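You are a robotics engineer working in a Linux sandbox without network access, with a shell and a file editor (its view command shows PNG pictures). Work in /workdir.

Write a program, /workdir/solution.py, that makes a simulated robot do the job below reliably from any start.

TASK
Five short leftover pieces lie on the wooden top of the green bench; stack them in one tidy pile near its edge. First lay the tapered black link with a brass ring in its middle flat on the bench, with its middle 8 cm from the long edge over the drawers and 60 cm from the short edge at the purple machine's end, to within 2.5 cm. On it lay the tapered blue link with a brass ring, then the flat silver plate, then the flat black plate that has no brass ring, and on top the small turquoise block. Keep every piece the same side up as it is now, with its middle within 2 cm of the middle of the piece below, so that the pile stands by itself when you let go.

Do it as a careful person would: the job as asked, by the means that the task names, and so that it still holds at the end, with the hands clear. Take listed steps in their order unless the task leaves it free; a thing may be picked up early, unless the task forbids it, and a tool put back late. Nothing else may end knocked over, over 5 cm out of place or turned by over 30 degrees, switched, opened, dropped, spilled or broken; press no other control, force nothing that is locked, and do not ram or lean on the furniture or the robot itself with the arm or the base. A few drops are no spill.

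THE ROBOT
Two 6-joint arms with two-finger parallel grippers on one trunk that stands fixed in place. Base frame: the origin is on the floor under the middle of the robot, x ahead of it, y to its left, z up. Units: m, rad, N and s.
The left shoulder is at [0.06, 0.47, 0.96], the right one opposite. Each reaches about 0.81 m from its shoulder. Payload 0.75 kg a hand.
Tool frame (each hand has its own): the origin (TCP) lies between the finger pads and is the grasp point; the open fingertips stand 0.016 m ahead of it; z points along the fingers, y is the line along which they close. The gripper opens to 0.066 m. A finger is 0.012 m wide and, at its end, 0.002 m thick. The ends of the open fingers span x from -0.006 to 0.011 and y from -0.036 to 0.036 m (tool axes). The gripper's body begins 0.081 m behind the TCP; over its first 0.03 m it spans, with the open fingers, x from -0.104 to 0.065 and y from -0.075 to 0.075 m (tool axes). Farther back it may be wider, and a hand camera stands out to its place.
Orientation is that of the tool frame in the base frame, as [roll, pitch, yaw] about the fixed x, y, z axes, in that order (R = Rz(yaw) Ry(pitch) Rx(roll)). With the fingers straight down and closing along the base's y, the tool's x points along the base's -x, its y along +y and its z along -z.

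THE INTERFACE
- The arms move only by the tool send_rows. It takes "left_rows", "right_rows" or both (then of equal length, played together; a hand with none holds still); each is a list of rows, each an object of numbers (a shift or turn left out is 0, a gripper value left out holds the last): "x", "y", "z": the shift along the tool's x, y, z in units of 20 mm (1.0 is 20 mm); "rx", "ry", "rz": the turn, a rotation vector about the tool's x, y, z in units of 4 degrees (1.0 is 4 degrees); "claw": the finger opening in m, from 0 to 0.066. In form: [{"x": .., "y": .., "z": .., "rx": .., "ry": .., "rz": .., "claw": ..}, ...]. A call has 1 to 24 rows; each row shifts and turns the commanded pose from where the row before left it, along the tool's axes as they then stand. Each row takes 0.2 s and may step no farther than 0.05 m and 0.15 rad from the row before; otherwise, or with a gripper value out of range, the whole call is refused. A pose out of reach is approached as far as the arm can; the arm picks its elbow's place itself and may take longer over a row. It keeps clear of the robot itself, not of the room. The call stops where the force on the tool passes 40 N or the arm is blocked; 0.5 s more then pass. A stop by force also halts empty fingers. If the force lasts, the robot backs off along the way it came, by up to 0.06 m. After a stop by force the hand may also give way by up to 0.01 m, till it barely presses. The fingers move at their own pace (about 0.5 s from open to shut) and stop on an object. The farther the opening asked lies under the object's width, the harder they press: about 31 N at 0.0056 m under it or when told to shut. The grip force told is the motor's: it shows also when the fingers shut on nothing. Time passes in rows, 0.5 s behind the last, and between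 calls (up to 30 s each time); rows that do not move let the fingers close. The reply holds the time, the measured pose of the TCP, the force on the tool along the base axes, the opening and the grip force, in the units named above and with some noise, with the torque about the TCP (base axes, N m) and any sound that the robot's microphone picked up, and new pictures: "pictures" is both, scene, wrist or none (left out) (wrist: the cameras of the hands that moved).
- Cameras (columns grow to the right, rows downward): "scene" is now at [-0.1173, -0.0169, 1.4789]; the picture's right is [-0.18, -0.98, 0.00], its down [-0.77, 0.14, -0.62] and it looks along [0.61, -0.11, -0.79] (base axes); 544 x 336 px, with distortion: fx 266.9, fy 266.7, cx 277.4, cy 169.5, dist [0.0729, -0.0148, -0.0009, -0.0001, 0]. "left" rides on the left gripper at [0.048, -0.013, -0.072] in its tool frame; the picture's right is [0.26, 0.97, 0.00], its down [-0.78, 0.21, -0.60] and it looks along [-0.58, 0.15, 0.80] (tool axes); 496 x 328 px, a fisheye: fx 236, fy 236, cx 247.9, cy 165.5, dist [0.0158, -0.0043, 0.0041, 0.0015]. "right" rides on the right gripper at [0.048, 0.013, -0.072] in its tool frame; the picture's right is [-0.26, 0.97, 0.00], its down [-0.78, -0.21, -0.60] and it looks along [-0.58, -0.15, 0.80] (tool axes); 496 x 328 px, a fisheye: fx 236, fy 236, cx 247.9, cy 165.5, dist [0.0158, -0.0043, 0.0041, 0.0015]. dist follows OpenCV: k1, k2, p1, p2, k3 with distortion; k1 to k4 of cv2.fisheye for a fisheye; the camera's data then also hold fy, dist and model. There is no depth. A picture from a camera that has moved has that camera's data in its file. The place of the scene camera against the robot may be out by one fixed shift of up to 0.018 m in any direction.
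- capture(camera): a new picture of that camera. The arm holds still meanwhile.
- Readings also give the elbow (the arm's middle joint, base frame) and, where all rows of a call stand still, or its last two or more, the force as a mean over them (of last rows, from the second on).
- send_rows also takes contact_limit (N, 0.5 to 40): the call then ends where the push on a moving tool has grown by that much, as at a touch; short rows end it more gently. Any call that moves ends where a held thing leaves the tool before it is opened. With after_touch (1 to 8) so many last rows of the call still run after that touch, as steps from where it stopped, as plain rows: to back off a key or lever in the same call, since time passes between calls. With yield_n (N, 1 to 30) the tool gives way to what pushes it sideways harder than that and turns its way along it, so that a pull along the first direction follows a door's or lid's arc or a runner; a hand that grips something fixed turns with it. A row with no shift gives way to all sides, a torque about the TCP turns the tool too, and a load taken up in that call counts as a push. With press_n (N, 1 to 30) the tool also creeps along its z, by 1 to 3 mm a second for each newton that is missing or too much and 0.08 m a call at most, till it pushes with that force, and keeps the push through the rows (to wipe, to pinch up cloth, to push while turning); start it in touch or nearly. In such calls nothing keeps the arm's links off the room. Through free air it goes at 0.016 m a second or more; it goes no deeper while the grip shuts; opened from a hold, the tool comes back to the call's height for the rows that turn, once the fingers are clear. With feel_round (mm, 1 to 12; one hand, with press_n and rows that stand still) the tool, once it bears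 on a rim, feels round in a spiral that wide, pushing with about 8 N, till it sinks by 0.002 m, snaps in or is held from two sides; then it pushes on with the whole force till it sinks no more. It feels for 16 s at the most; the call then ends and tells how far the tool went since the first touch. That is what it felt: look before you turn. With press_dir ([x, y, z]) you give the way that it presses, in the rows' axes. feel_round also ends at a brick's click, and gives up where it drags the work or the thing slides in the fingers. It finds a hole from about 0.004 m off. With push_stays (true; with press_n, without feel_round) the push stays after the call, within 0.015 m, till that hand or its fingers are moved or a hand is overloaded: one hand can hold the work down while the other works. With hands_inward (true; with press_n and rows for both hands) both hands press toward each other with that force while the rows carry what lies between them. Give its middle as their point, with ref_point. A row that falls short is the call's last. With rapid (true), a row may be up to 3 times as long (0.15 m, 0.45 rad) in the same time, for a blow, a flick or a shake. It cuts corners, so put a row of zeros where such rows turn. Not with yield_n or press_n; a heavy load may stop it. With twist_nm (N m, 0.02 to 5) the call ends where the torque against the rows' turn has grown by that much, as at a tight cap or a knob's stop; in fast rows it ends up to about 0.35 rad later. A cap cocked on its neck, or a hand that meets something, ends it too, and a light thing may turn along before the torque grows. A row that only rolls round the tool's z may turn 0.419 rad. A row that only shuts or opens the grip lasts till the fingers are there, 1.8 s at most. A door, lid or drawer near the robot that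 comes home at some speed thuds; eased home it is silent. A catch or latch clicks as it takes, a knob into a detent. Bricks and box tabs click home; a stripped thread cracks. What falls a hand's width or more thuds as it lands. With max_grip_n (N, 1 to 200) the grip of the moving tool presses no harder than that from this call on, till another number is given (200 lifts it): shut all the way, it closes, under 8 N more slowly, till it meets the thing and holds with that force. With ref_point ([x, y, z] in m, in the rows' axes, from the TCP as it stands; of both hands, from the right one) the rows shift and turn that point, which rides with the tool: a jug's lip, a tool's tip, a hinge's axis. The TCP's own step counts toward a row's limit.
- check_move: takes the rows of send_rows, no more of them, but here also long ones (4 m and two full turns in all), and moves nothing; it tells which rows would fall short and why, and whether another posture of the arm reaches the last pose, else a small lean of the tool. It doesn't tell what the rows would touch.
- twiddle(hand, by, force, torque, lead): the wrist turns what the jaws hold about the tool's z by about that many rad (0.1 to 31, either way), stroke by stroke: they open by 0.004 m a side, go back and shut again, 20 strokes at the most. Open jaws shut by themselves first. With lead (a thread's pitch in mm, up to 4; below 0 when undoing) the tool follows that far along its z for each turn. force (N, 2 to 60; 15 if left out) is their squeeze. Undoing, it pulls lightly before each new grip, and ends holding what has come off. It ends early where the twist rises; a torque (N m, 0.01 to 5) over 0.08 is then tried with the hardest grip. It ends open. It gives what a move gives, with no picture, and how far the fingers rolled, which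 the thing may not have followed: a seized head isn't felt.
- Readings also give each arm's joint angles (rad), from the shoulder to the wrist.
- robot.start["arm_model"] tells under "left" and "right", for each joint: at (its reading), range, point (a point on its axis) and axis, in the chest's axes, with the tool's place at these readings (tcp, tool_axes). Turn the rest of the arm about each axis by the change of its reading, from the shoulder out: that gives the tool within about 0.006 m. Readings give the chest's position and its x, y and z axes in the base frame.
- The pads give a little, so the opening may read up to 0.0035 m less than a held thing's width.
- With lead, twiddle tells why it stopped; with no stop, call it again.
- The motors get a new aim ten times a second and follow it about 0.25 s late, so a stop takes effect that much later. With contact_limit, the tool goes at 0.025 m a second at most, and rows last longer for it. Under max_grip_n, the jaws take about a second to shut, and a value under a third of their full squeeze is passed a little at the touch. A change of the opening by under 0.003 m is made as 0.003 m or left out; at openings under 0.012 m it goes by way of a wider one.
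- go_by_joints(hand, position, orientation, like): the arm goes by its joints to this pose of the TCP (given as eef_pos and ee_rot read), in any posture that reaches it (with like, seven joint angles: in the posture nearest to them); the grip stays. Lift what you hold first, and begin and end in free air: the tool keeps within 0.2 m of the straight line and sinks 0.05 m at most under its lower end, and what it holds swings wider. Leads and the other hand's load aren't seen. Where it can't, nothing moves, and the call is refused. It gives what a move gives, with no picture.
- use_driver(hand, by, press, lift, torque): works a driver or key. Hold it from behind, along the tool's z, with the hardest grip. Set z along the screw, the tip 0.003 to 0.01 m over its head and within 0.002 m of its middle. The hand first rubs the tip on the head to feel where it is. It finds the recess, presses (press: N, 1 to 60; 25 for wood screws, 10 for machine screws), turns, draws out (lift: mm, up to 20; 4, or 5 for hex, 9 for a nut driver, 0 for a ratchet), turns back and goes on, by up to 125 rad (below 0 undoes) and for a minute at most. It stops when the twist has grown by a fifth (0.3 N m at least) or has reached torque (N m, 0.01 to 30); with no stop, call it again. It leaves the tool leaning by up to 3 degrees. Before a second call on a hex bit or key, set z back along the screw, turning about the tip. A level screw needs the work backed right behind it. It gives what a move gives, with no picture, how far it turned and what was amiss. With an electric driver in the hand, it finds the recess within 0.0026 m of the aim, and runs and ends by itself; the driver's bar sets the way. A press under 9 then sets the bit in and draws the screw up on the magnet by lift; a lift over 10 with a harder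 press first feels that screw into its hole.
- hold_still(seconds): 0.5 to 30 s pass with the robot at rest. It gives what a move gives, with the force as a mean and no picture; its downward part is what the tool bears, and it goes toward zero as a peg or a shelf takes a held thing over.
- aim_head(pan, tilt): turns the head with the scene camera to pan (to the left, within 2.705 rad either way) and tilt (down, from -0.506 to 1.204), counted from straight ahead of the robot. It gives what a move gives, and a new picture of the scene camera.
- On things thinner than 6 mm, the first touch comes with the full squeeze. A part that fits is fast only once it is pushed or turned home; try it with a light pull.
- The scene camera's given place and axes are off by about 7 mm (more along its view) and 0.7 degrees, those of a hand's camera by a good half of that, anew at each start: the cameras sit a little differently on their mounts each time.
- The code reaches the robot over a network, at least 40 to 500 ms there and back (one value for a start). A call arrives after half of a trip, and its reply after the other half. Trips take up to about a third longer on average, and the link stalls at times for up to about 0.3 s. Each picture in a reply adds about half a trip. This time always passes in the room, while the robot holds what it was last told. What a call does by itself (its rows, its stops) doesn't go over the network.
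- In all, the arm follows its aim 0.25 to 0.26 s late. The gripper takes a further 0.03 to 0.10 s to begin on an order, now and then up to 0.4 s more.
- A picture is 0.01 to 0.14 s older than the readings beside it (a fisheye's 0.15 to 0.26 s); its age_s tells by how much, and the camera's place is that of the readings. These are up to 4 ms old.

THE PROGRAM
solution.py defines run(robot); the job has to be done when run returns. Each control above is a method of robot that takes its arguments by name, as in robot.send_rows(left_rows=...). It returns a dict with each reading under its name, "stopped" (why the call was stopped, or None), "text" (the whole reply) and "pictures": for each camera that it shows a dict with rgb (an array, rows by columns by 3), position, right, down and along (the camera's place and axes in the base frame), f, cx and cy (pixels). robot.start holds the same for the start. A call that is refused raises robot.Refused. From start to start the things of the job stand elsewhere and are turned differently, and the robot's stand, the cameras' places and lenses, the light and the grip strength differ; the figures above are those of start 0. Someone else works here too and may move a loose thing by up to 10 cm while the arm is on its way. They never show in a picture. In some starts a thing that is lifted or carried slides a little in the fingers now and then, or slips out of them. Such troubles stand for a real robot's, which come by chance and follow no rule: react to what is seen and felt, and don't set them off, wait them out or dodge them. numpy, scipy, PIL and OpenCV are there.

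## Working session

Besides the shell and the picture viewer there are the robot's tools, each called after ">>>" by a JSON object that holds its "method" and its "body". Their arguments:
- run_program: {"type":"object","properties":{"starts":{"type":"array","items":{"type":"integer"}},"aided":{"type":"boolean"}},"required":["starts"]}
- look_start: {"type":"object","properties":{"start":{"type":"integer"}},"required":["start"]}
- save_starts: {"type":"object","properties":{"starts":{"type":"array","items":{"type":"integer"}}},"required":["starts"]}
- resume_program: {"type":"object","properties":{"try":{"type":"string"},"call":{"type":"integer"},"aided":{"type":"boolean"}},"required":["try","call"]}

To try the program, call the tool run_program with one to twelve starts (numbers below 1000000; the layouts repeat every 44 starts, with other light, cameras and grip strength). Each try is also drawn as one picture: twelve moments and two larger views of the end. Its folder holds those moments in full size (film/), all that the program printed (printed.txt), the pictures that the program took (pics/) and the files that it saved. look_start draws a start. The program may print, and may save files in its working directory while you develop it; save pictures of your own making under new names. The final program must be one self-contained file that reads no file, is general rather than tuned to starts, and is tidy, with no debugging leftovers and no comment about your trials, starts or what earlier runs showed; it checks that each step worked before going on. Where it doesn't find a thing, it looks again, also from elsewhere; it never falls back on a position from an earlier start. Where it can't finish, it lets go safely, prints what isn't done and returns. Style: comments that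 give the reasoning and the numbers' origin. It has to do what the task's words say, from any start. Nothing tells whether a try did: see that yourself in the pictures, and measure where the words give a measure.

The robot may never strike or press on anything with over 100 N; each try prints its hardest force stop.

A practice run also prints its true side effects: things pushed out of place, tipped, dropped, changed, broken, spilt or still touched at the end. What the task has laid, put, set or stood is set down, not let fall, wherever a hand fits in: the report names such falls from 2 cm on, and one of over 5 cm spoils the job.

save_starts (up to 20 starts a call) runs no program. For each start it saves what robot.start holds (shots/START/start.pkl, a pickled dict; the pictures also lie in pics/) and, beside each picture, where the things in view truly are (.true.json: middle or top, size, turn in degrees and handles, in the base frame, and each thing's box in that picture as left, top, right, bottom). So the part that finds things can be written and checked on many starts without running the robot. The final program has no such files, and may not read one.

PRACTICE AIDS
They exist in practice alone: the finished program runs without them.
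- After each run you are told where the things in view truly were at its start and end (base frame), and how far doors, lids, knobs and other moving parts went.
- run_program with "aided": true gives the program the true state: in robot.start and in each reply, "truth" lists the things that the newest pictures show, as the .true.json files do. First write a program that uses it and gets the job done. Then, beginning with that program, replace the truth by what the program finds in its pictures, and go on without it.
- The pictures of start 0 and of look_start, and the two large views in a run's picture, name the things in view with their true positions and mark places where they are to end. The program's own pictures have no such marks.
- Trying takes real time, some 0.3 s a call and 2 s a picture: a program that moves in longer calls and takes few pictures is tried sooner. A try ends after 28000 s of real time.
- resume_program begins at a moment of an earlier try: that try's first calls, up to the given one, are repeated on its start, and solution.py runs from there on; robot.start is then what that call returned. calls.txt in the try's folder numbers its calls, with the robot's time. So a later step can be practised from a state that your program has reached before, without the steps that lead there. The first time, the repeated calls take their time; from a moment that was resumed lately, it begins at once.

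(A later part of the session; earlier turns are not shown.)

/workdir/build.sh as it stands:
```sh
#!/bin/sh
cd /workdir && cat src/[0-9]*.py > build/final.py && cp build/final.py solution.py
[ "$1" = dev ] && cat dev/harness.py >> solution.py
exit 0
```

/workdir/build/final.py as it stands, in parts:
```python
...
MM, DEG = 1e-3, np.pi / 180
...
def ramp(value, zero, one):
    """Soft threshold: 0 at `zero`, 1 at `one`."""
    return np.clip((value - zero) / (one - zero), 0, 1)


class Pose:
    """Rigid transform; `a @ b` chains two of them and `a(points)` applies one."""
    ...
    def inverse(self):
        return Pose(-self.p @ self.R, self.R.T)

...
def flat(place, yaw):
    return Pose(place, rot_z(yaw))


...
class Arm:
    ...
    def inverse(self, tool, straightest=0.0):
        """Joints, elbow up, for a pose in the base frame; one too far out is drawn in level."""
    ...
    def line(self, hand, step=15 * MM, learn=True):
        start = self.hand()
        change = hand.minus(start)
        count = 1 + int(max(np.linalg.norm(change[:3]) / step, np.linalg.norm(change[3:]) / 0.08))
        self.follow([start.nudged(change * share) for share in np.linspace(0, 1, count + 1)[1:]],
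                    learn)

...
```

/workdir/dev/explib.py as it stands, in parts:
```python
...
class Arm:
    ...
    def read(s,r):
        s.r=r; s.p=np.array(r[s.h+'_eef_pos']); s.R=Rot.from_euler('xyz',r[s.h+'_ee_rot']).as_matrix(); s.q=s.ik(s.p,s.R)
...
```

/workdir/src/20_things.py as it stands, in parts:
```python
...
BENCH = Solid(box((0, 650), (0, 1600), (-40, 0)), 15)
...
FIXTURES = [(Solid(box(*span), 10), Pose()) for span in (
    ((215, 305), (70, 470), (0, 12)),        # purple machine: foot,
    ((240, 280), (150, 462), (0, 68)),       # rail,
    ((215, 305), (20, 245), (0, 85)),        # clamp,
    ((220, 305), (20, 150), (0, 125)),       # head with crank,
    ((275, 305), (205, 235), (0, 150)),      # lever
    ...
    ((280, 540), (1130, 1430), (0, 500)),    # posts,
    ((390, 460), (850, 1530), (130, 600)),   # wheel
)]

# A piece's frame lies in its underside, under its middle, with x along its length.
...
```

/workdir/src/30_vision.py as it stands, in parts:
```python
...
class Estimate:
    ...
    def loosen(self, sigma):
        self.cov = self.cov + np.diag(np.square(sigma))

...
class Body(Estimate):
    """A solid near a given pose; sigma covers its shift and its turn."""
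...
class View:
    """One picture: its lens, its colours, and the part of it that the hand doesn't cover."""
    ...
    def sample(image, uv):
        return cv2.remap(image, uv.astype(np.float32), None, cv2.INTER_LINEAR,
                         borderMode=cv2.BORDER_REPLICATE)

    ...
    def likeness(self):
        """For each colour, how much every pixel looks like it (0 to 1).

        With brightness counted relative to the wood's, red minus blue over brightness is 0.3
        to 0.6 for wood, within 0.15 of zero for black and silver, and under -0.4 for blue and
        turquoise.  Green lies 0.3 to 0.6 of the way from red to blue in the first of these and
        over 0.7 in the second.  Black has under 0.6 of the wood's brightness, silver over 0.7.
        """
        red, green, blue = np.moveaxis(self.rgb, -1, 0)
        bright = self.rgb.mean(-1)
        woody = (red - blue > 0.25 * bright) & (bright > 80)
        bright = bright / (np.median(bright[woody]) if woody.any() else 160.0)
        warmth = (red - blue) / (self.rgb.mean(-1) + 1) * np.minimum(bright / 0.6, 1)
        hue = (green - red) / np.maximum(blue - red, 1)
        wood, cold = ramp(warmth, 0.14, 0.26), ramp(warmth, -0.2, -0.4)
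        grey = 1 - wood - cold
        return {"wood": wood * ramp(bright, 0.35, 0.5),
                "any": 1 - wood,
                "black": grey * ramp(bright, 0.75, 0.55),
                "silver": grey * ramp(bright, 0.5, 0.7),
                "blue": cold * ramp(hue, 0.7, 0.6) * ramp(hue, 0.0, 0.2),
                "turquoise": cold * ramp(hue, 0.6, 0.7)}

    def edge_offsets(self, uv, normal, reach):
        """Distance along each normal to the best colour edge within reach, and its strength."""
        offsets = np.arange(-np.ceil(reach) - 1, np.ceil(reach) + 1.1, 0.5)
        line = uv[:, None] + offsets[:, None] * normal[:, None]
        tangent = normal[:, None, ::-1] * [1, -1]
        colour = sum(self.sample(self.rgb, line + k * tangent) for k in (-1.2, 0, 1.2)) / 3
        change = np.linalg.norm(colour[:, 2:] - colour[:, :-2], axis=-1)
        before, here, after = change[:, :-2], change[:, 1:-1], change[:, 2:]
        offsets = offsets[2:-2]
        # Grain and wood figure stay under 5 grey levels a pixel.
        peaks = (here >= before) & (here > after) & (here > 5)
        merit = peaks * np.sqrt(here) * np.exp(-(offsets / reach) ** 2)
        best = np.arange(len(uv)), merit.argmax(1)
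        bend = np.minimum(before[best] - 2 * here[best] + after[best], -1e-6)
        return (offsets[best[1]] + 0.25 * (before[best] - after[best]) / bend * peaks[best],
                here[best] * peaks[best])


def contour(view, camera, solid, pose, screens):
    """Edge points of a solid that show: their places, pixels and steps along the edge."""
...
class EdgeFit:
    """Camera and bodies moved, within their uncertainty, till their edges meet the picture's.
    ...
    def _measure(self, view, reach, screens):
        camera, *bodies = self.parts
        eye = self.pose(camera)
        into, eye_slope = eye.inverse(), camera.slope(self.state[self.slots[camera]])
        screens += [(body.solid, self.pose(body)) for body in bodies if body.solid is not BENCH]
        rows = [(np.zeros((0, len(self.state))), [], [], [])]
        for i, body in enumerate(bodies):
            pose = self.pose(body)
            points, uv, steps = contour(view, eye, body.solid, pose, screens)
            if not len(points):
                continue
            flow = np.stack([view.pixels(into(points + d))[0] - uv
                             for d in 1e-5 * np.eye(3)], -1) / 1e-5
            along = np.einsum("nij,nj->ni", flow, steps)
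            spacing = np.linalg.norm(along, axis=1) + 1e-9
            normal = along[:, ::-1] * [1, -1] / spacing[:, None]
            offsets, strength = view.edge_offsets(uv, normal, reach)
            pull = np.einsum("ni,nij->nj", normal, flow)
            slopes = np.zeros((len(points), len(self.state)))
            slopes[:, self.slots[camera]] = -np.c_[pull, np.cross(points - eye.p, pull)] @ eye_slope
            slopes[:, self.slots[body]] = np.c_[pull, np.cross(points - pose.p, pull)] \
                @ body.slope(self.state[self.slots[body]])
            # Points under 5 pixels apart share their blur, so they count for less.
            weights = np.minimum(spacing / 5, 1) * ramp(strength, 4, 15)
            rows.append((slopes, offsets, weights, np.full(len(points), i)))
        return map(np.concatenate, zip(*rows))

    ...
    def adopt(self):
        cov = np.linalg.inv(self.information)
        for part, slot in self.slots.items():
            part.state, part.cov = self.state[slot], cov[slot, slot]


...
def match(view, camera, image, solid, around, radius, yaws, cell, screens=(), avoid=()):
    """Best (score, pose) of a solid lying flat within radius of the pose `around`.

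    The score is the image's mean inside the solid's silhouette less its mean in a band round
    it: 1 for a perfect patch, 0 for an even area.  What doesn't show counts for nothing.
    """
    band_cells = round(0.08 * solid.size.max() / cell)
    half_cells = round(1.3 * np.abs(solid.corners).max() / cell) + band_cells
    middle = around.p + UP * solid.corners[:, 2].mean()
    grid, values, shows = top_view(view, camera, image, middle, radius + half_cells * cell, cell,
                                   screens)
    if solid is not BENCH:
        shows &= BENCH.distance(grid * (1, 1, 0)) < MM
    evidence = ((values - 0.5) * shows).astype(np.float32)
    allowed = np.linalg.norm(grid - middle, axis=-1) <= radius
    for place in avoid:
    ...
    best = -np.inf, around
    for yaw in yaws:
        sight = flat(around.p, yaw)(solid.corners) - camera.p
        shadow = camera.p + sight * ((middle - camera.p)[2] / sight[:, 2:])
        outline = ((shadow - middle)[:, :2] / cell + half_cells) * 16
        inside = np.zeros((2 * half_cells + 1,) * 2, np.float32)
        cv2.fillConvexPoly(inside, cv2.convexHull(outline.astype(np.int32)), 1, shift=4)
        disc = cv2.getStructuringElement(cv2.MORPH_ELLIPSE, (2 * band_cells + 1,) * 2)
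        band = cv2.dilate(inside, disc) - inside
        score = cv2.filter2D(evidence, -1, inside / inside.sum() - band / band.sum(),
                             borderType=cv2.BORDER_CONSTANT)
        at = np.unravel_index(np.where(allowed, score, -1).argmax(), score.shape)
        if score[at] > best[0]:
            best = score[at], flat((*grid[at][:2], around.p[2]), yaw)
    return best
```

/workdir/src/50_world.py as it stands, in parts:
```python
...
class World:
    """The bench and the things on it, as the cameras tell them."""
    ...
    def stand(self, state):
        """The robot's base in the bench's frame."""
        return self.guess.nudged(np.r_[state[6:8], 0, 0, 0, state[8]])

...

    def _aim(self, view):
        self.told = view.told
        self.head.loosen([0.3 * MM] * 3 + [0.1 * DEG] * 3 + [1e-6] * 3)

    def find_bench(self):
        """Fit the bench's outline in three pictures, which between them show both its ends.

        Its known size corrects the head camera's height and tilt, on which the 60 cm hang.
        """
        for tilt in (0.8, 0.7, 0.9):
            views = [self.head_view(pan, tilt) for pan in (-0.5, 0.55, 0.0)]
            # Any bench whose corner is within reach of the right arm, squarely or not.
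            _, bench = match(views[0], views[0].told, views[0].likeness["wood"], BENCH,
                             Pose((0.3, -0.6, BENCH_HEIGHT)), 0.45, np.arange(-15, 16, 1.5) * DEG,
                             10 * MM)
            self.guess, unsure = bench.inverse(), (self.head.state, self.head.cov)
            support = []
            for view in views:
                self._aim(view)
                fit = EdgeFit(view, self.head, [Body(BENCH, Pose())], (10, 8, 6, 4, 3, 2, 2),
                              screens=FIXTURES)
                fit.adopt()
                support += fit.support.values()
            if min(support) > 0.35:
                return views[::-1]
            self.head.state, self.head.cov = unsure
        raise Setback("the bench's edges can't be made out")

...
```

View /workdir/pics/a.png

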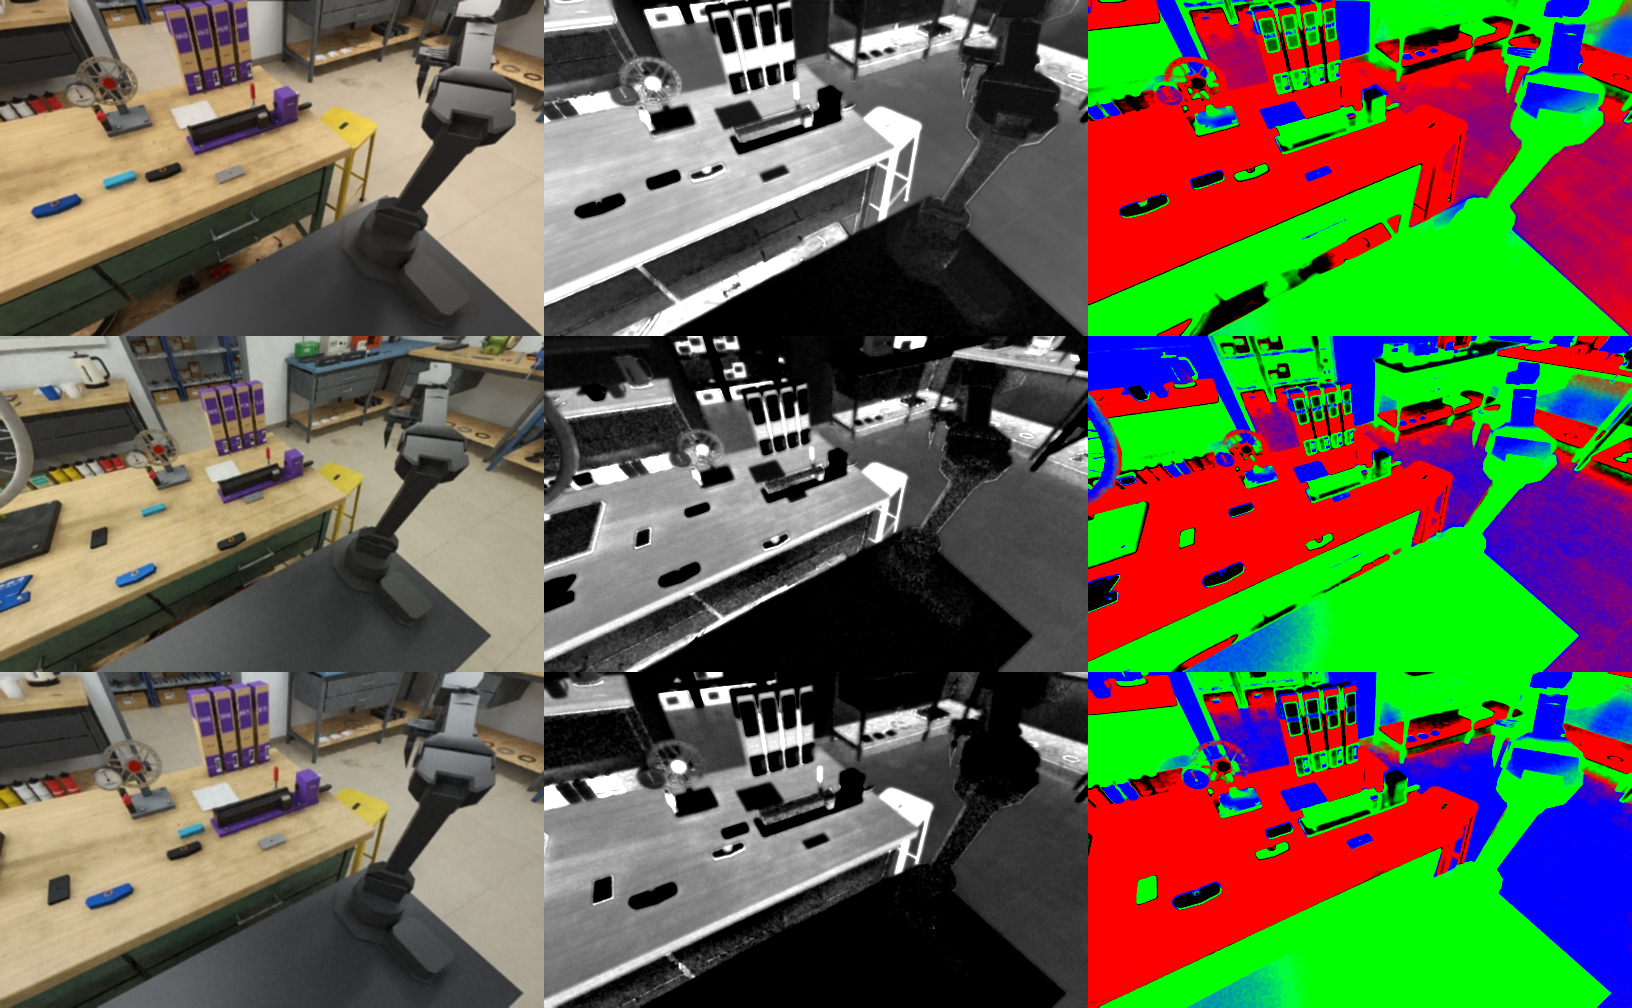

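```bash
cd /workdir; cat > dev/ed.py <<'EOF'
def sub(f,a,b):
    f='/workdir/src/'+f if '/' not in f else f
    s=open(f).read(); assert s.count(a)==1,(f,s.count(a),a); open(f,'w').write(s.replace(a,b))
def cut(f,a,z,b):
    """replace from the start of a up to the start of z"""
    f='/workdir/src/'+f if '/' not in f else f
    s=open(f).read(); assert s.count(a)==1,(f,s.count(a),a); i=s.index(a); j=s.index(z,i+1) if z else len(s); open(f,'w').write(s[:i]+b+s[j:])
EOF
python3 - <<'EOF'
import sys; sys.path.insert(0,'dev'); from ed import *
cut('30_vision.py','        With brightness counted relative','    def edge_offsets','''        Red minus blue over brightness (warmth) is 0.3 to 0.6 for wood, half of the wood's for
        the floor, twice it for yellow paint, within 0.15 of zero for black and silver, and under
        -0.4 for blue and turquoise.  Green lies 0.3 to 0.6 of the way from red to blue in the
        first of these and over 0.7 in the second.  Black has under 0.6 of the wood's
        brightness, silver over 0.7.
        """
        red, green, blue = np.moveaxis(self.rgb, -1, 0)
        bright = self.rgb.mean(-1) + 1
        warmth = (red - blue) / bright
        woody = (warmth > 0.25) & (bright > 80)
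        if woody.any():
            wood_warmth, wood_bright = np.percentile(warmth[woody], 65), np.median(bright[woody])
        else:
            wood_warmth, wood_bright = 0.45, 160.0
        bright = bright / wood_bright
        warmth = (warmth * np.minimum(bright / 0.75, 1)).astype(np.float32)   # dark is noisy
        hue = (green - red) / np.maximum(blue - red, 1)
        other = ramp(warmth / wood_warmth, 0.65, 0.35)
        grey, cold = other * ramp(warmth, -0.4, -0.2), ramp(warmth, -0.1, -0.3)
        images = {"wood": ramp(warmth / wood_warmth, 0.55, 0.8) * ramp(warmth / wood_warmth, 1.9, 1.5),
                  "any": other,
                  "black": grey * ramp(bright, 0.75, 0.55),
                  "silver": grey * ramp(bright, 0.5, 0.7),
                  "blue": cold * ramp(hue, 0.7, 0.6) * ramp(hue, 0.0, 0.2),
                  "turquoise": cold * ramp(hue, 0.6, 0.7)}
        return {colour: image.astype(np.float32) for colour, image in images.items()}

''')
EOF
./build.sh; python3 dev/t_vis.py
```

```text
start0 stand err [49.8 52.4] -0.3 head [ 8.3 37.6 -3.4] [-0.2  0.1  0.2] t 0.6 3.6 [0.33, 0.6, 0.64, 0.61, 0.64, 0.65, 0.66, 0.78, 0.74, 0.71, 0.76] clutter [[86.0, 1228.0], [136.0, 1038.0], [412.0, 628.0], [260.0, 347.0]]
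     [  -6.4   57.9 -180. ] [-9.5 47.6 -0.5] [-6.5 64.2 -0.4] [-11.1  41.4   2.6] [-11.6  52.9  -0.1]
start1 stand err [-14.1  89.8] 1.3 head [-17.5   4.7 -22.6] [1.8 0.5 0.5] t 0.5 3.7 [0.36, 0.58, 0.62, 0.78, 0.83, 0.51, 0.51, 0.51, 0.5, 0.74, 0.78] clutter [[142.0, 1226.0], [20.0, 634.0], [22.0, 572.0], [313.0, 390.0]]
     [240.1 510.4 -92. ] [ -8.5 115.7   1.8] [400.6 425.8 -88.2] [  8.5 126.    2.2] [ 19.1 118.1   1. ]
start10 stand err [-17.7  12.1] 1.4 head [-15.4   5.5  -2.5] [-0.1  0.6 -0.1] t 0.5 3.7 [0.36, 0.63, 0.67, 0.68, 0.71, 0.74, 0.79, 0.54, 0.52, 0.75, 0.76] clutter [[244.0, 1298.0], [66.0, 1168.0], [71.0, 644.0]]
     [ 17.1 343.5  90. ] [-16.7  16.    2.3] [-7.2 10.6  1.4] [ -51.1 -321.3   89.4] [-8.9 17.1  1.3]
start11 stand err [-44.8 150. ] 1.4 head [-12.4  16.3  32.7] [ 3.1 -0.1  0.4] t 0.5 3.5 [0.35, 0.68, 0.7, 0.7, 0.78, 0.77, 0.8, 0.59, 0.6, 0.81, 0.84] clutter [[132.0, 1250.0], [42.0, 674.0], [282.0, 540.0], [407.0, 197.0]]
     [138.6 414.3  89.5] [-13.3 166.2   0.7] [ -5.2 167.    0.7] [ -5.5 171.3   2.4] [  5.3 171.4   0.5]
start13 stand err [  7.1 -16.8] 2.1 head [ 16.   36.6 -14.1] [0.7 0.3 0.9] t 0.5 3.5 [0.36, 0.67, 0.71, 0.76, 0.81, 0.77, 0.8, 0.83, 0.81, 0.81, 0.79] clutter [[186.0, 1110.0]]
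     [-11.6  -1.7   0.8] [-18.1  -1.4   1.5] [-7.4 -6.7  1. ] [-17.1   4.8   2.5] [-9.  -0.1  1.3]Traceback (most recent call last):
  File "/workdir/dev/t_vis.py", line 13, in <module>
    w=World(Fake(LOG)); views=w.find_bench(); t1=time.time(); lost=w.survey(views)
                              ~~~~~~~~~~~~^^
  File "/workdir/build/final.py", line 748, in find_bench
    raise Setback("the bench's edges can't be made out")
final.Setback: the bench's edges can't be made out
```

```bash
cd /workdir; python3 - <<'EOF'
import sys; sys.path.insert(0,'dev'); from ed import *
sub('30_vision.py','''    The score is the image's mean inside the solid's silhouette less its mean in a band round
    it: 1 for a perfect patch, 0 for an even area.  What doesn't show counts for nothing.
    """
    band_cells = round(0.08 * solid.size.max() / cell)
''','''    The score is the image's mean in a band inside the solid's silhouette less that in a band
    round it: 1 for a perfect patch, 0 for an even area.  What doesn't show counts for nothing.
    """
    band_cells = round((40 if solid is BENCH else 9) * MM / cell)
''')
sub('30_vision.py','''        band = cv2.dilate(inside, disc) - inside
        score = cv2.filter2D(evidence, -1, inside / inside.sum() - band / band.sum(),
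''','''        inner, outer = inside - cv2.erode(inside, disc), cv2.dilate(inside, disc) - inside
        score = cv2.filter2D(evidence, -1, inner / inner.sum() - outer / outer.sum(),
''')
EOF
./build.sh; cat > dev/dbg.py <<'EOF'
import sys; sys.path.insert(0,'/workdir/build'); import final as S; from final import *
def drawfit(view,cam,things,z=2,screens=()):
    im=cv2.resize(np.clip(view.rgb,0,255).astype(np.uint8),None,fx=z,fy=z,interpolation=cv2.INTER_CUBIC)
    fr=cv2.resize(view.free,None,fx=z,fy=z,interpolation=cv2.INTER_NEAREST)
    for c in cv2.findContours(fr,cv2.RETR_LIST,cv2.CHAIN_APPROX_NONE)[0]: cv2.polylines(im,[c],True,(255,0,255),1)
    for solid,pose in things:
        for u in contour(view,cam,solid,pose,screens)[1]: cv2.circle(im,tuple(((u+.5)*z-.5).round().astype(int)),1,(0,255,0),-1)
    return im
EOF
cat > dev/t_a.py <<'EOF'
import pickle,glob; from dbg import *
np.set_printoptions(precision=1,suppress=True,linewidth=170)
rows=[]
for f in sorted(glob.glob('runs/004_start*/log.pkl')):
    LOG=pickle.load(open(f,'rb')); L=LOG[0]['L']
    V=[View(e['r']['pictures']['scene']) for e in LOG if e['tag']=='head']; V=[V[1],V[0],V[2]]; v=V[0]
    sc,b=match(v,v.told,v.likeness['wood'],BENCH,Pose((0.3,-.6,.9)),.45,np.arange(-15,16,1.5)*DEG,.01)
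    w=World(None); w.guess=b.inverse(); row=[]; sup=[]
    for v in V:
        w._aim(v); fit=EdgeFit(v,w.head,[Body(BENCH,Pose())],(10,8,6,4,3,2,2),screens=FIXTURES); fit.adopt(); sup+=fit.support.values()
        row.append(drawfit(v,w.head.pose,[(BENCH,Pose())],1,FIXTURES))
    st=w.stand(w.head.state)
    print(f[9:-8],'%.2f'%sc,(b.p[:2]-[L['front'],L['end']])*1e3,'%.1f'%(b.yaw/DEG),np.array(sup)*100,'stand err',(st.p[:2]+[L['front'],L['end']])*1e3,'%.1f'%(st.yaw/DEG),'head',w.head.state[:3]*1e3,w.head.state[3:6]/DEG)
    rows.append(np.hstack(row))
cv2.imwrite('pics/a.png',np.vstack(rows[:3])[...,::-1])
EOF
python3 dev/t_a.py
```

```text
start0 0.26 [10. 10.] 0.0 [92.7 90.4 90.1] stand err [-15.9  -0.2] -1.0 head [-12.6 -22.3  25.1] [-0.9  1.2 -0.6]
start1 0.35 [ 10. -10.] 1.5 [70.5 81.8 64. ] stand err [-19.5  37.8] -2.1 head [-16.1 -36.2  -2.3] [-1.9  0.5 -0.1]
start10 0.29 [ 20. -30.] 0.0 [92.4 80.  93.7] stand err [-32.3   8.4] 0.3 head [-4.3 -0.2  3.7] [-0.8 -0.2  0.3]
start11 0.28 [ 10. -10.] 0.0 [84.9 88.8 91.2] stand err [-29.3  -1.3] -0.3 head [-11.9  -4.5  18.4] [-0.4  0.4  0.1]
start13 0.26 [40.  0.] 1.5 [89.9 62.5 90.5] stand err [  3.3 -20.5] -1.2 head [ 0.2 21.5 33.5] [ 0.   0.8 -0.6]
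start17 0.33 [30. 10.] 1.5 [91.8 99.2 94.4] stand err [-33.2 -12.5] -1.4 head [  6.  -14.4   5. ] [-0.6 -0.4  0.3]
start5 0.23 [ 0. 10.] 0.0 [97.8 86.7 93.1] stand err [ 13.4 -27.1] 0.2 head [-3.4  5.  21.1] [-0.9  0.5 -0.3]
start7 0.35 [ 10. -10.] 0.0 [90.3 77.2 84.8] stand err [ -0.4 -21.2] -0.2 head [-1.8  6.5 23. ] [-0.4  0.3  0.1]
start9 0.29 [10.  0.] -1.5 [87.8 88.7 92.7] stand err [-31.    6.5] 0.1 head [ 4.9 -4.4 10.9] [-0.4  0.1 -0. ]
```

View /workdir/pics/a.png

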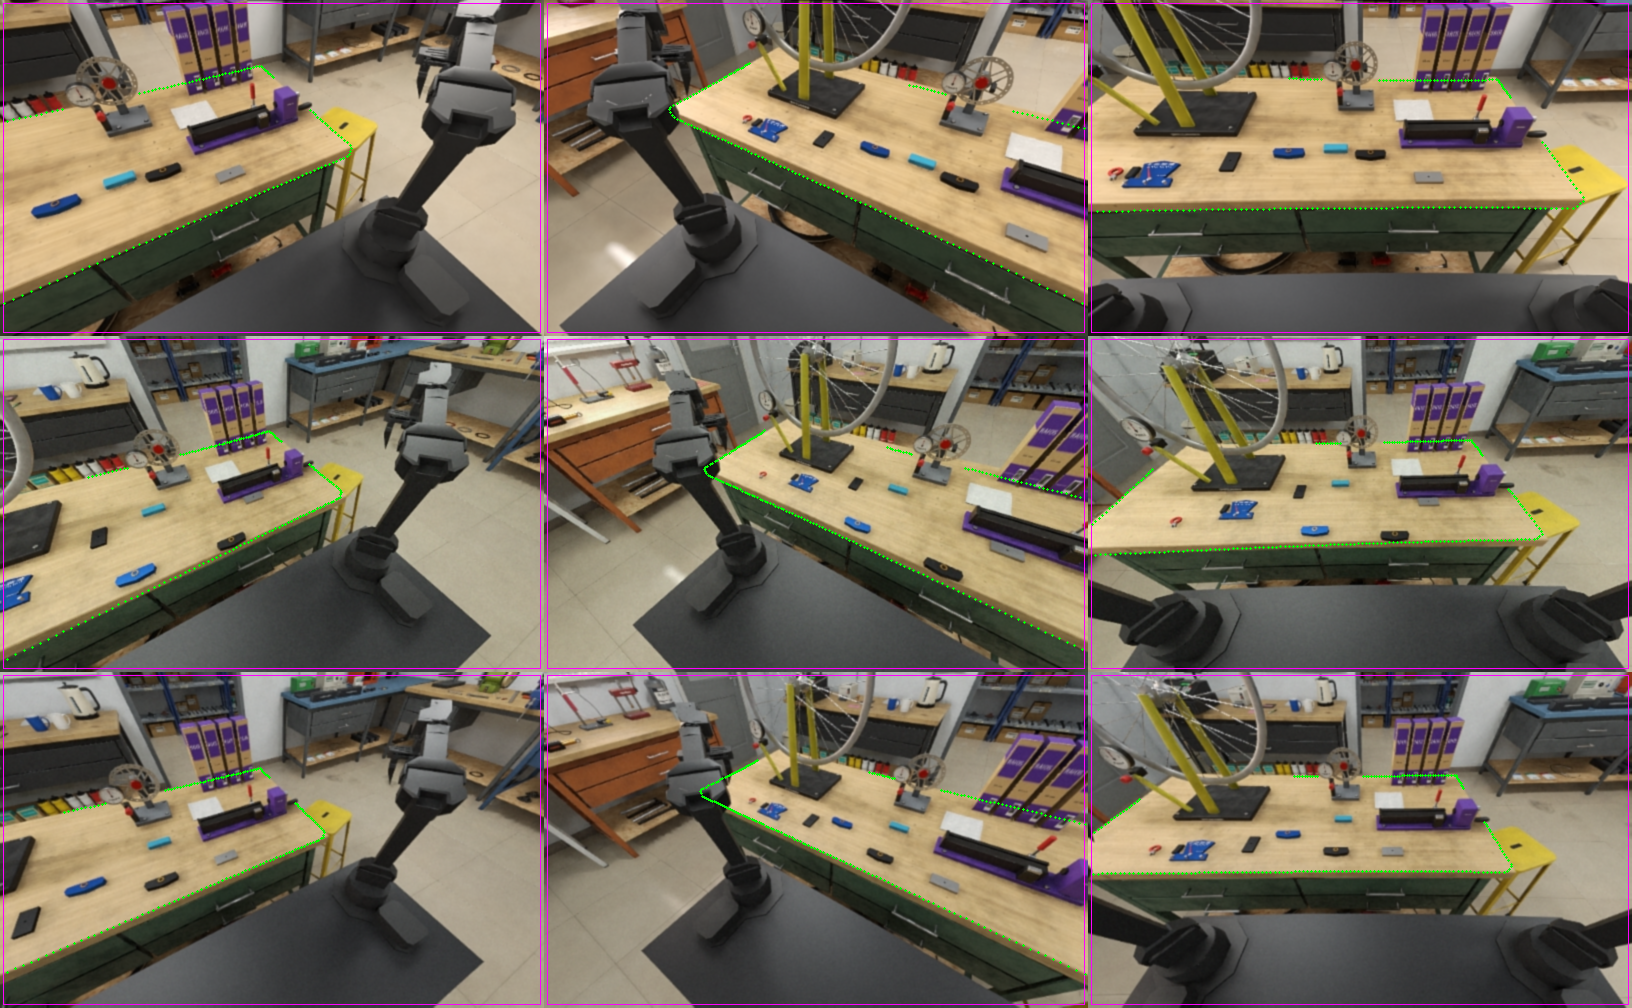

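```bash
cd /workdir; python3 - <<'EOF'
import sys; sys.path.insert(0,'dev'); from ed import *
sub('20_things.py','''    ((390, 460), (850, 1530), (130, 600)),   # wheel
''','''    ((390, 460), (850, 1530), (130, 600)),   # wheel
    ((560, 650), (70, 370), (0, 320)),       # boxes of spokes
''')
sub('30_vision.py','''ramp(warmth / wood_warmth, 1.9, 1.5),''','''ramp(warmth / wood_warmth, 2.1, 1.8),''')
sub('30_vision.py','''    def edge_offsets(self, uv, normal, reach):
        """Distance along each normal to the best colour edge within reach, and its strength."""''','''    def edge_offsets(self, uv, normal, reach, wood_ends=False):
        """Distance along each normal to the best colour edge within reach, and its strength.

        With wood_ends, only edges with wood on one side and none on the other count.
        """''')
sub('30_vision.py','''        merit = peaks *''','''        if wood_ends:
            one, other = (self.sample(self.likeness["wood"], line[:, 2:-2] + k * normal[:, None])
                          for k in (-2.5, 2.5))
            peaks &= np.abs(one - other) > 0.5
        merit = peaks *''')
sub('30_vision.py','view.edge_offsets(uv, normal, reach)','view.edge_offsets(uv, normal, reach, body.solid is BENCH)')
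cut('50_world.py','''            support = []
            for view in views:''','''                return views[::-1]''','''            # All three pictures take part at each reach, so that none can lead the others astray.
            support = {}
            for reach, view in itertools.product((12, 10, 8, 6, 4, 3, 2, 2), views):
                self._aim(view)
                bench = Body(BENCH, Pose())
                fit = EdgeFit(view, self.head, [bench], [reach], screens=FIXTURES)
                fit.adopt()
                support[view] = fit.support[bench]
            if min(support.values()) > 0.5:
''')
sub('50_world.py','''    def _aim(self, view):
        self.told = view.told
        self.head.loosen([0.3 * MM] * 3 + [0.1 * DEG] * 3 + [1e-6] * 3)
''','''    def _aim(self, view):
        self.told = view.told
        self.head.loosen([0.5 * MM] * 3 + [0.05 * DEG] * 3 + [0.5 * MM] * 2 + [0.05 * DEG])
''')
EOF
./build.sh; cat > dev/t_a.py <<'EOF'
import pickle,glob; from dbg import *
np.set_printoptions(precision=1,suppress=True,linewidth=170)
class Fake:
    def __init__(s,LOG): s.H=[e['r'] for e in LOG if e['tag']=='head']
    def aim_head(s,pan,tilt): return min(s.H,key=lambda r:abs(r['head pan, tilt'][0]-pan))
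rows=[]
for f in sorted(glob.glob('runs/004_start*/log.pkl')):
    LOG=pickle.load(open(f,'rb')); L=LOG[0]['L']
    w=World(Fake(LOG)); V=w.find_bench(); row=[]; sup=[]; err=[]
    for v in V:
        w.told=v.told; sup+=EdgeFit(v,w.head,[Body(BENCH,Pose())],(2,),screens=FIXTURES).support.values()
        row.append(drawfit(v,w.head.pose,[(BENCH,Pose())]+[(p.solid,flat((L[p.name][0]-L['front'],L[p.name][1]-L['end'],0),L[p.name][2])) for p in w.pieces],1,FIXTURES))
    st=w.stand(w.head.state)
    print(f[9:-8],np.array(sup)*100,'stand err',(st.p[:2]+[L['front'],L['end']])*1e3,'%.1f'%(st.yaw/DEG),'head',w.head.state[:3]*1e3,w.head.state[3:6]/DEG)
    rows.append(np.hstack(row))
cv2.imwrite('pics/a.png',np.vstack(rows[:3])[...,::-1])
EOF
python3 dev/t_a.py; python3 dev/t_vis.py
```

```text
start0 [65.3 74.4 54. ] stand err [-20.6 174.7] -0.9 head [ -5.1 -17.6 -33.1] [ 0.3  0.4 -0.4]
start1 [75.6 69.4 71.2] stand err [  4.4 -13.8] -0.3 head [ 6.5  2.9 12.2] [ 0.2 -1.3  0.8]
start10 [65.9 73.2 73.6] stand err [-8.8  3.6] 0.6 head [11.   0.6 21.7] [-0.8 -1.   0.6]
start11 [69.5 61.1 64. ] stand err [  9.6 -15.5] -0.0 head [-6.9 13.2 29.4] [-0.3  0.1  0.3]
start13 [74.1 67.4 71.6] stand err [-14.1   0.3] -1.1 head [ 3.5  5.2 20.9] [ 0.2  0.5 -0.5]
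start17 [76.6 73.6 72.3] stand err [  1.8 -37.4] -0.7 head [16.9 -2.8 11.5] [-0.7 -0.7  0.9]
start0 stand err [-20.2 174.6] -0.9 head [ -5.1 -14.8 -33.7] [ 0.5  0.5 -0.4] t 0.5 3.7 [0.24, 0.58, 0.61, 0.54, 0.59, 0.59, 0.61, 0.77, 0.73, 0.8, 0.77] clutter [[304.0, 462.0], [412.0, 203.0]]
     [ 13.4 178.8  -0.1] [ 13.7 195.9   0.7] [  4.9 167.4   0.2] [  9.1 208.5  -0.1] [ 16.5 186.1  -0.8]
start1 stand err [  5.4 -12.5] -0.4 head [ 4.9  4.5 10.5] [ 0.3 -1.2  0.8] t 0.4 12.5 [0.33, 0.53, 0.48, 0.52, 0.68, 0.44, 0.41, 0.59, 0.46, 0.58, 0.49, 0.64, 0.53, 0.48, 0.51, 0.44, 0.53, 0.43, 0.62, 0.53, 0.72, 0.6, 0.58, 0.56, 0.41, 0.39, 0.46, 0.43, 0.46, 0.67, 0.54, 0.44, 0.42, 0.45, 0.37, 0.54, 0.71, 0.61, 0.41, 0.39, 0.43, 0.43, 0.46, 0.64, 0.57, 0.51, 0.45, 0.41, 0.35] clutter [[152.0, 1092.0], [20.0, 526.0], [20.0, 468.0]]
     [235.  379.2 -90.7] [-1.7 -5.9 -0.1] None None [-1.7 -5.   0.6]
start10 stand err [-5.5  1.2] 0.7 head [13.9  5.2 21.8] [-0.6 -1.1  0.8] t 0.4 11.6 [0.27, 0.54, 0.46, 0.48, 0.46, 0.41, 0.5, 0.53, 0.46, 0.51, 0.45, 0.48, 0.49, 0.42, 0.42, 0.41, 0.49, 0.39, 0.5, 0.46, 0.51, 0.57, 0.54, 0.54, 0.52, 0.47, 0.47, 0.58, 0.53, 0.45, 0.51, 0.48, 0.52, 0.45, 0.45, 0.45, 0.51, 0.48, 0.52, 0.45, 0.44, 0.4, 0.48, 0.47, 0.54, 0.44, 0.43] clutter [[94.0, 1146.0], [360.0, 1014.0], [82.0, 620.0]]
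     [ 34.5 321.3  90.7] [ -4.9 -11.8   0.8] [-5.1 -3.7  0.1] None [ -9.8 -11.6  -0.5]
start11 stand err [ 19.2 -17.3] -0.0 head [-8. 20. 23.] [-0.4  0.2  0.4] t 0.4 11.5 [0.26, 0.56, 0.57, 0.49, 0.48, 0.49, 0.49, 0.47, 0.43, 0.59, 0.52, 0.57, 0.64, 0.48, 0.46, 0.51, 0.47, 0.53, 0.47, 0.58, 0.61, 0.45, 0.51, 0.44, 0.47, 0.46, 0.46, 0.57, 0.66, 0.62, 0.49, 0.49, 0.46, 0.45, 0.58, 0.66, 0.61, 0.44, 0.47, 0.46, 0.46, 0.56, 0.62, 0.65, 0.52, 0.47, 0.47, 0.47] clutter [[138.0, 1060.0], [354.0, 1002.0], [416.0, 590.0], [46.0, 496.0], [196.0, 270.0]]
     [139.1 226.8 -90.3] [ -5.8 -24.    0.3] None None [-15.6 -10.5  -0.8]
start13 stand err [-11.3   0.1] -1.1 head [ 4.8  7.9 17.6] [ 0.3  0.4 -0.5] t 0.4 8.0 [0.25, 0.58, 0.57, 0.54, 0.61, 0.57, 0.59, 0.53, 0.42, 0.63, 0.56, 0.56, 0.68, 0.3, 0.69, 0.53, 0.44, 0.59, 0.71, 0.59, 0.64, 0.59, 0.47, 0.54, 0.67, 0.54, 0.6, 0.55, 0.43, 0.59, 0.72, 0.59, 0.65, 0.54, 0.46, 0.55, 0.67, 0.54, 0.6, 0.51, 0.42] clutter [[198.0, 1098.0], [200.0, 580.0]]
     [ 12.  305.  -92.4] [-1.2  0.6  0. ] [-1.  -0.6 -0.3] None [-0.7 -0.2 -0.3]
start17 stand err [  2.2 -37.7] -0.6 head [16.1 -0.7 13.3] [-0.6 -0.7  0.8] t 0.5 5.6 [0.33, 0.51, 0.55, 0.49, 0.54, 0.54, 0.55, 0.52, 0.47, 0.63, 0.61, 0.54, 0.65, 0.48, 0.68, 0.5, 0.45, 0.57, 0.7, 0.49, 0.65, 0.58, 0.5] clutter [[92.0, 1100.0], [356.0, 1004.0], [418.0, 586.0], [86.0, 510.0], [196.0, 368.0], [196.0, 338.0], [196.0, 182.0]]
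     [-65.3 333.9 -90.2] [ -4.3 -30.9  -0.5] [ -6.3 -23.5   0.3] [ -1.  -31.3   0.1] [-10.1 -23.7  -0.6]Traceback (most recent call last):
  File "/workdir/dev/t_a.py", line 9, in <module>
    w=World(Fake(LOG)); V=w.find_bench(); row=[]; sup=[]; err=[]
                          ~~~~~~~~~~~~^^
  File "/workdir/build/final.py", line 757, in find_bench
    raise Setback("the bench's edges can't be made out")
final.Setback: the bench's edges can't be made out
Traceback (most recent call last):
  File "/workdir/dev/t_vis.py", line 13, in <module>
    w=World(Fake(LOG)); views=w.find_bench(); t1=time.time(); lost=w.survey(views)
                              ~~~~~~~~~~~~^^
  File "/workdir/build/final.py", line 757, in find_bench
    raise Setback("the bench's edges can't be made out")
final.Setback: the bench's edges can't be made out
```

```bash
cd /workdir; cat > dev/t_b.py <<'EOF'
import pickle,glob; from dbg import *
rows=[]
for s,(x0,y0) in ((0,(130,110)),(5,(130,90)),(10,(130,95)),(1,(130,100))):
    LOG=pickle.load(open(f'runs/004_start{s}/log.pkl','rb'))
    pic=[e['r'] for e in LOG if e['tag']=='head'][1]['pictures']['scene']; v=View(pic)
    r,g,b=np.moveaxis(v.rgb,-1,0); w=(r-b)/(v.rgb.mean(-1)+1); l=v.likeness
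    ims=[pic['rgb'],np.dstack([np.clip(w*200+40,0,255)]*3),np.dstack([l['wood'],l['black'],l['silver']])*255]
    rows.append(np.hstack([cv2.resize(i[y0:y0+125,x0:x0+260].astype(np.uint8),None,fx=2.3,fy=2.3,interpolation=cv2.INTER_NEAREST) for i in ims]))
    print(s,[ (pic['rgb'][y,120].tolist()) for y in range(0,0)])
cv2.imwrite('pics/a.png',np.vstack(rows)[...,::-1])
EOF
python3 dev/t_b.py >/dev/null
```

```text
(no output)
```

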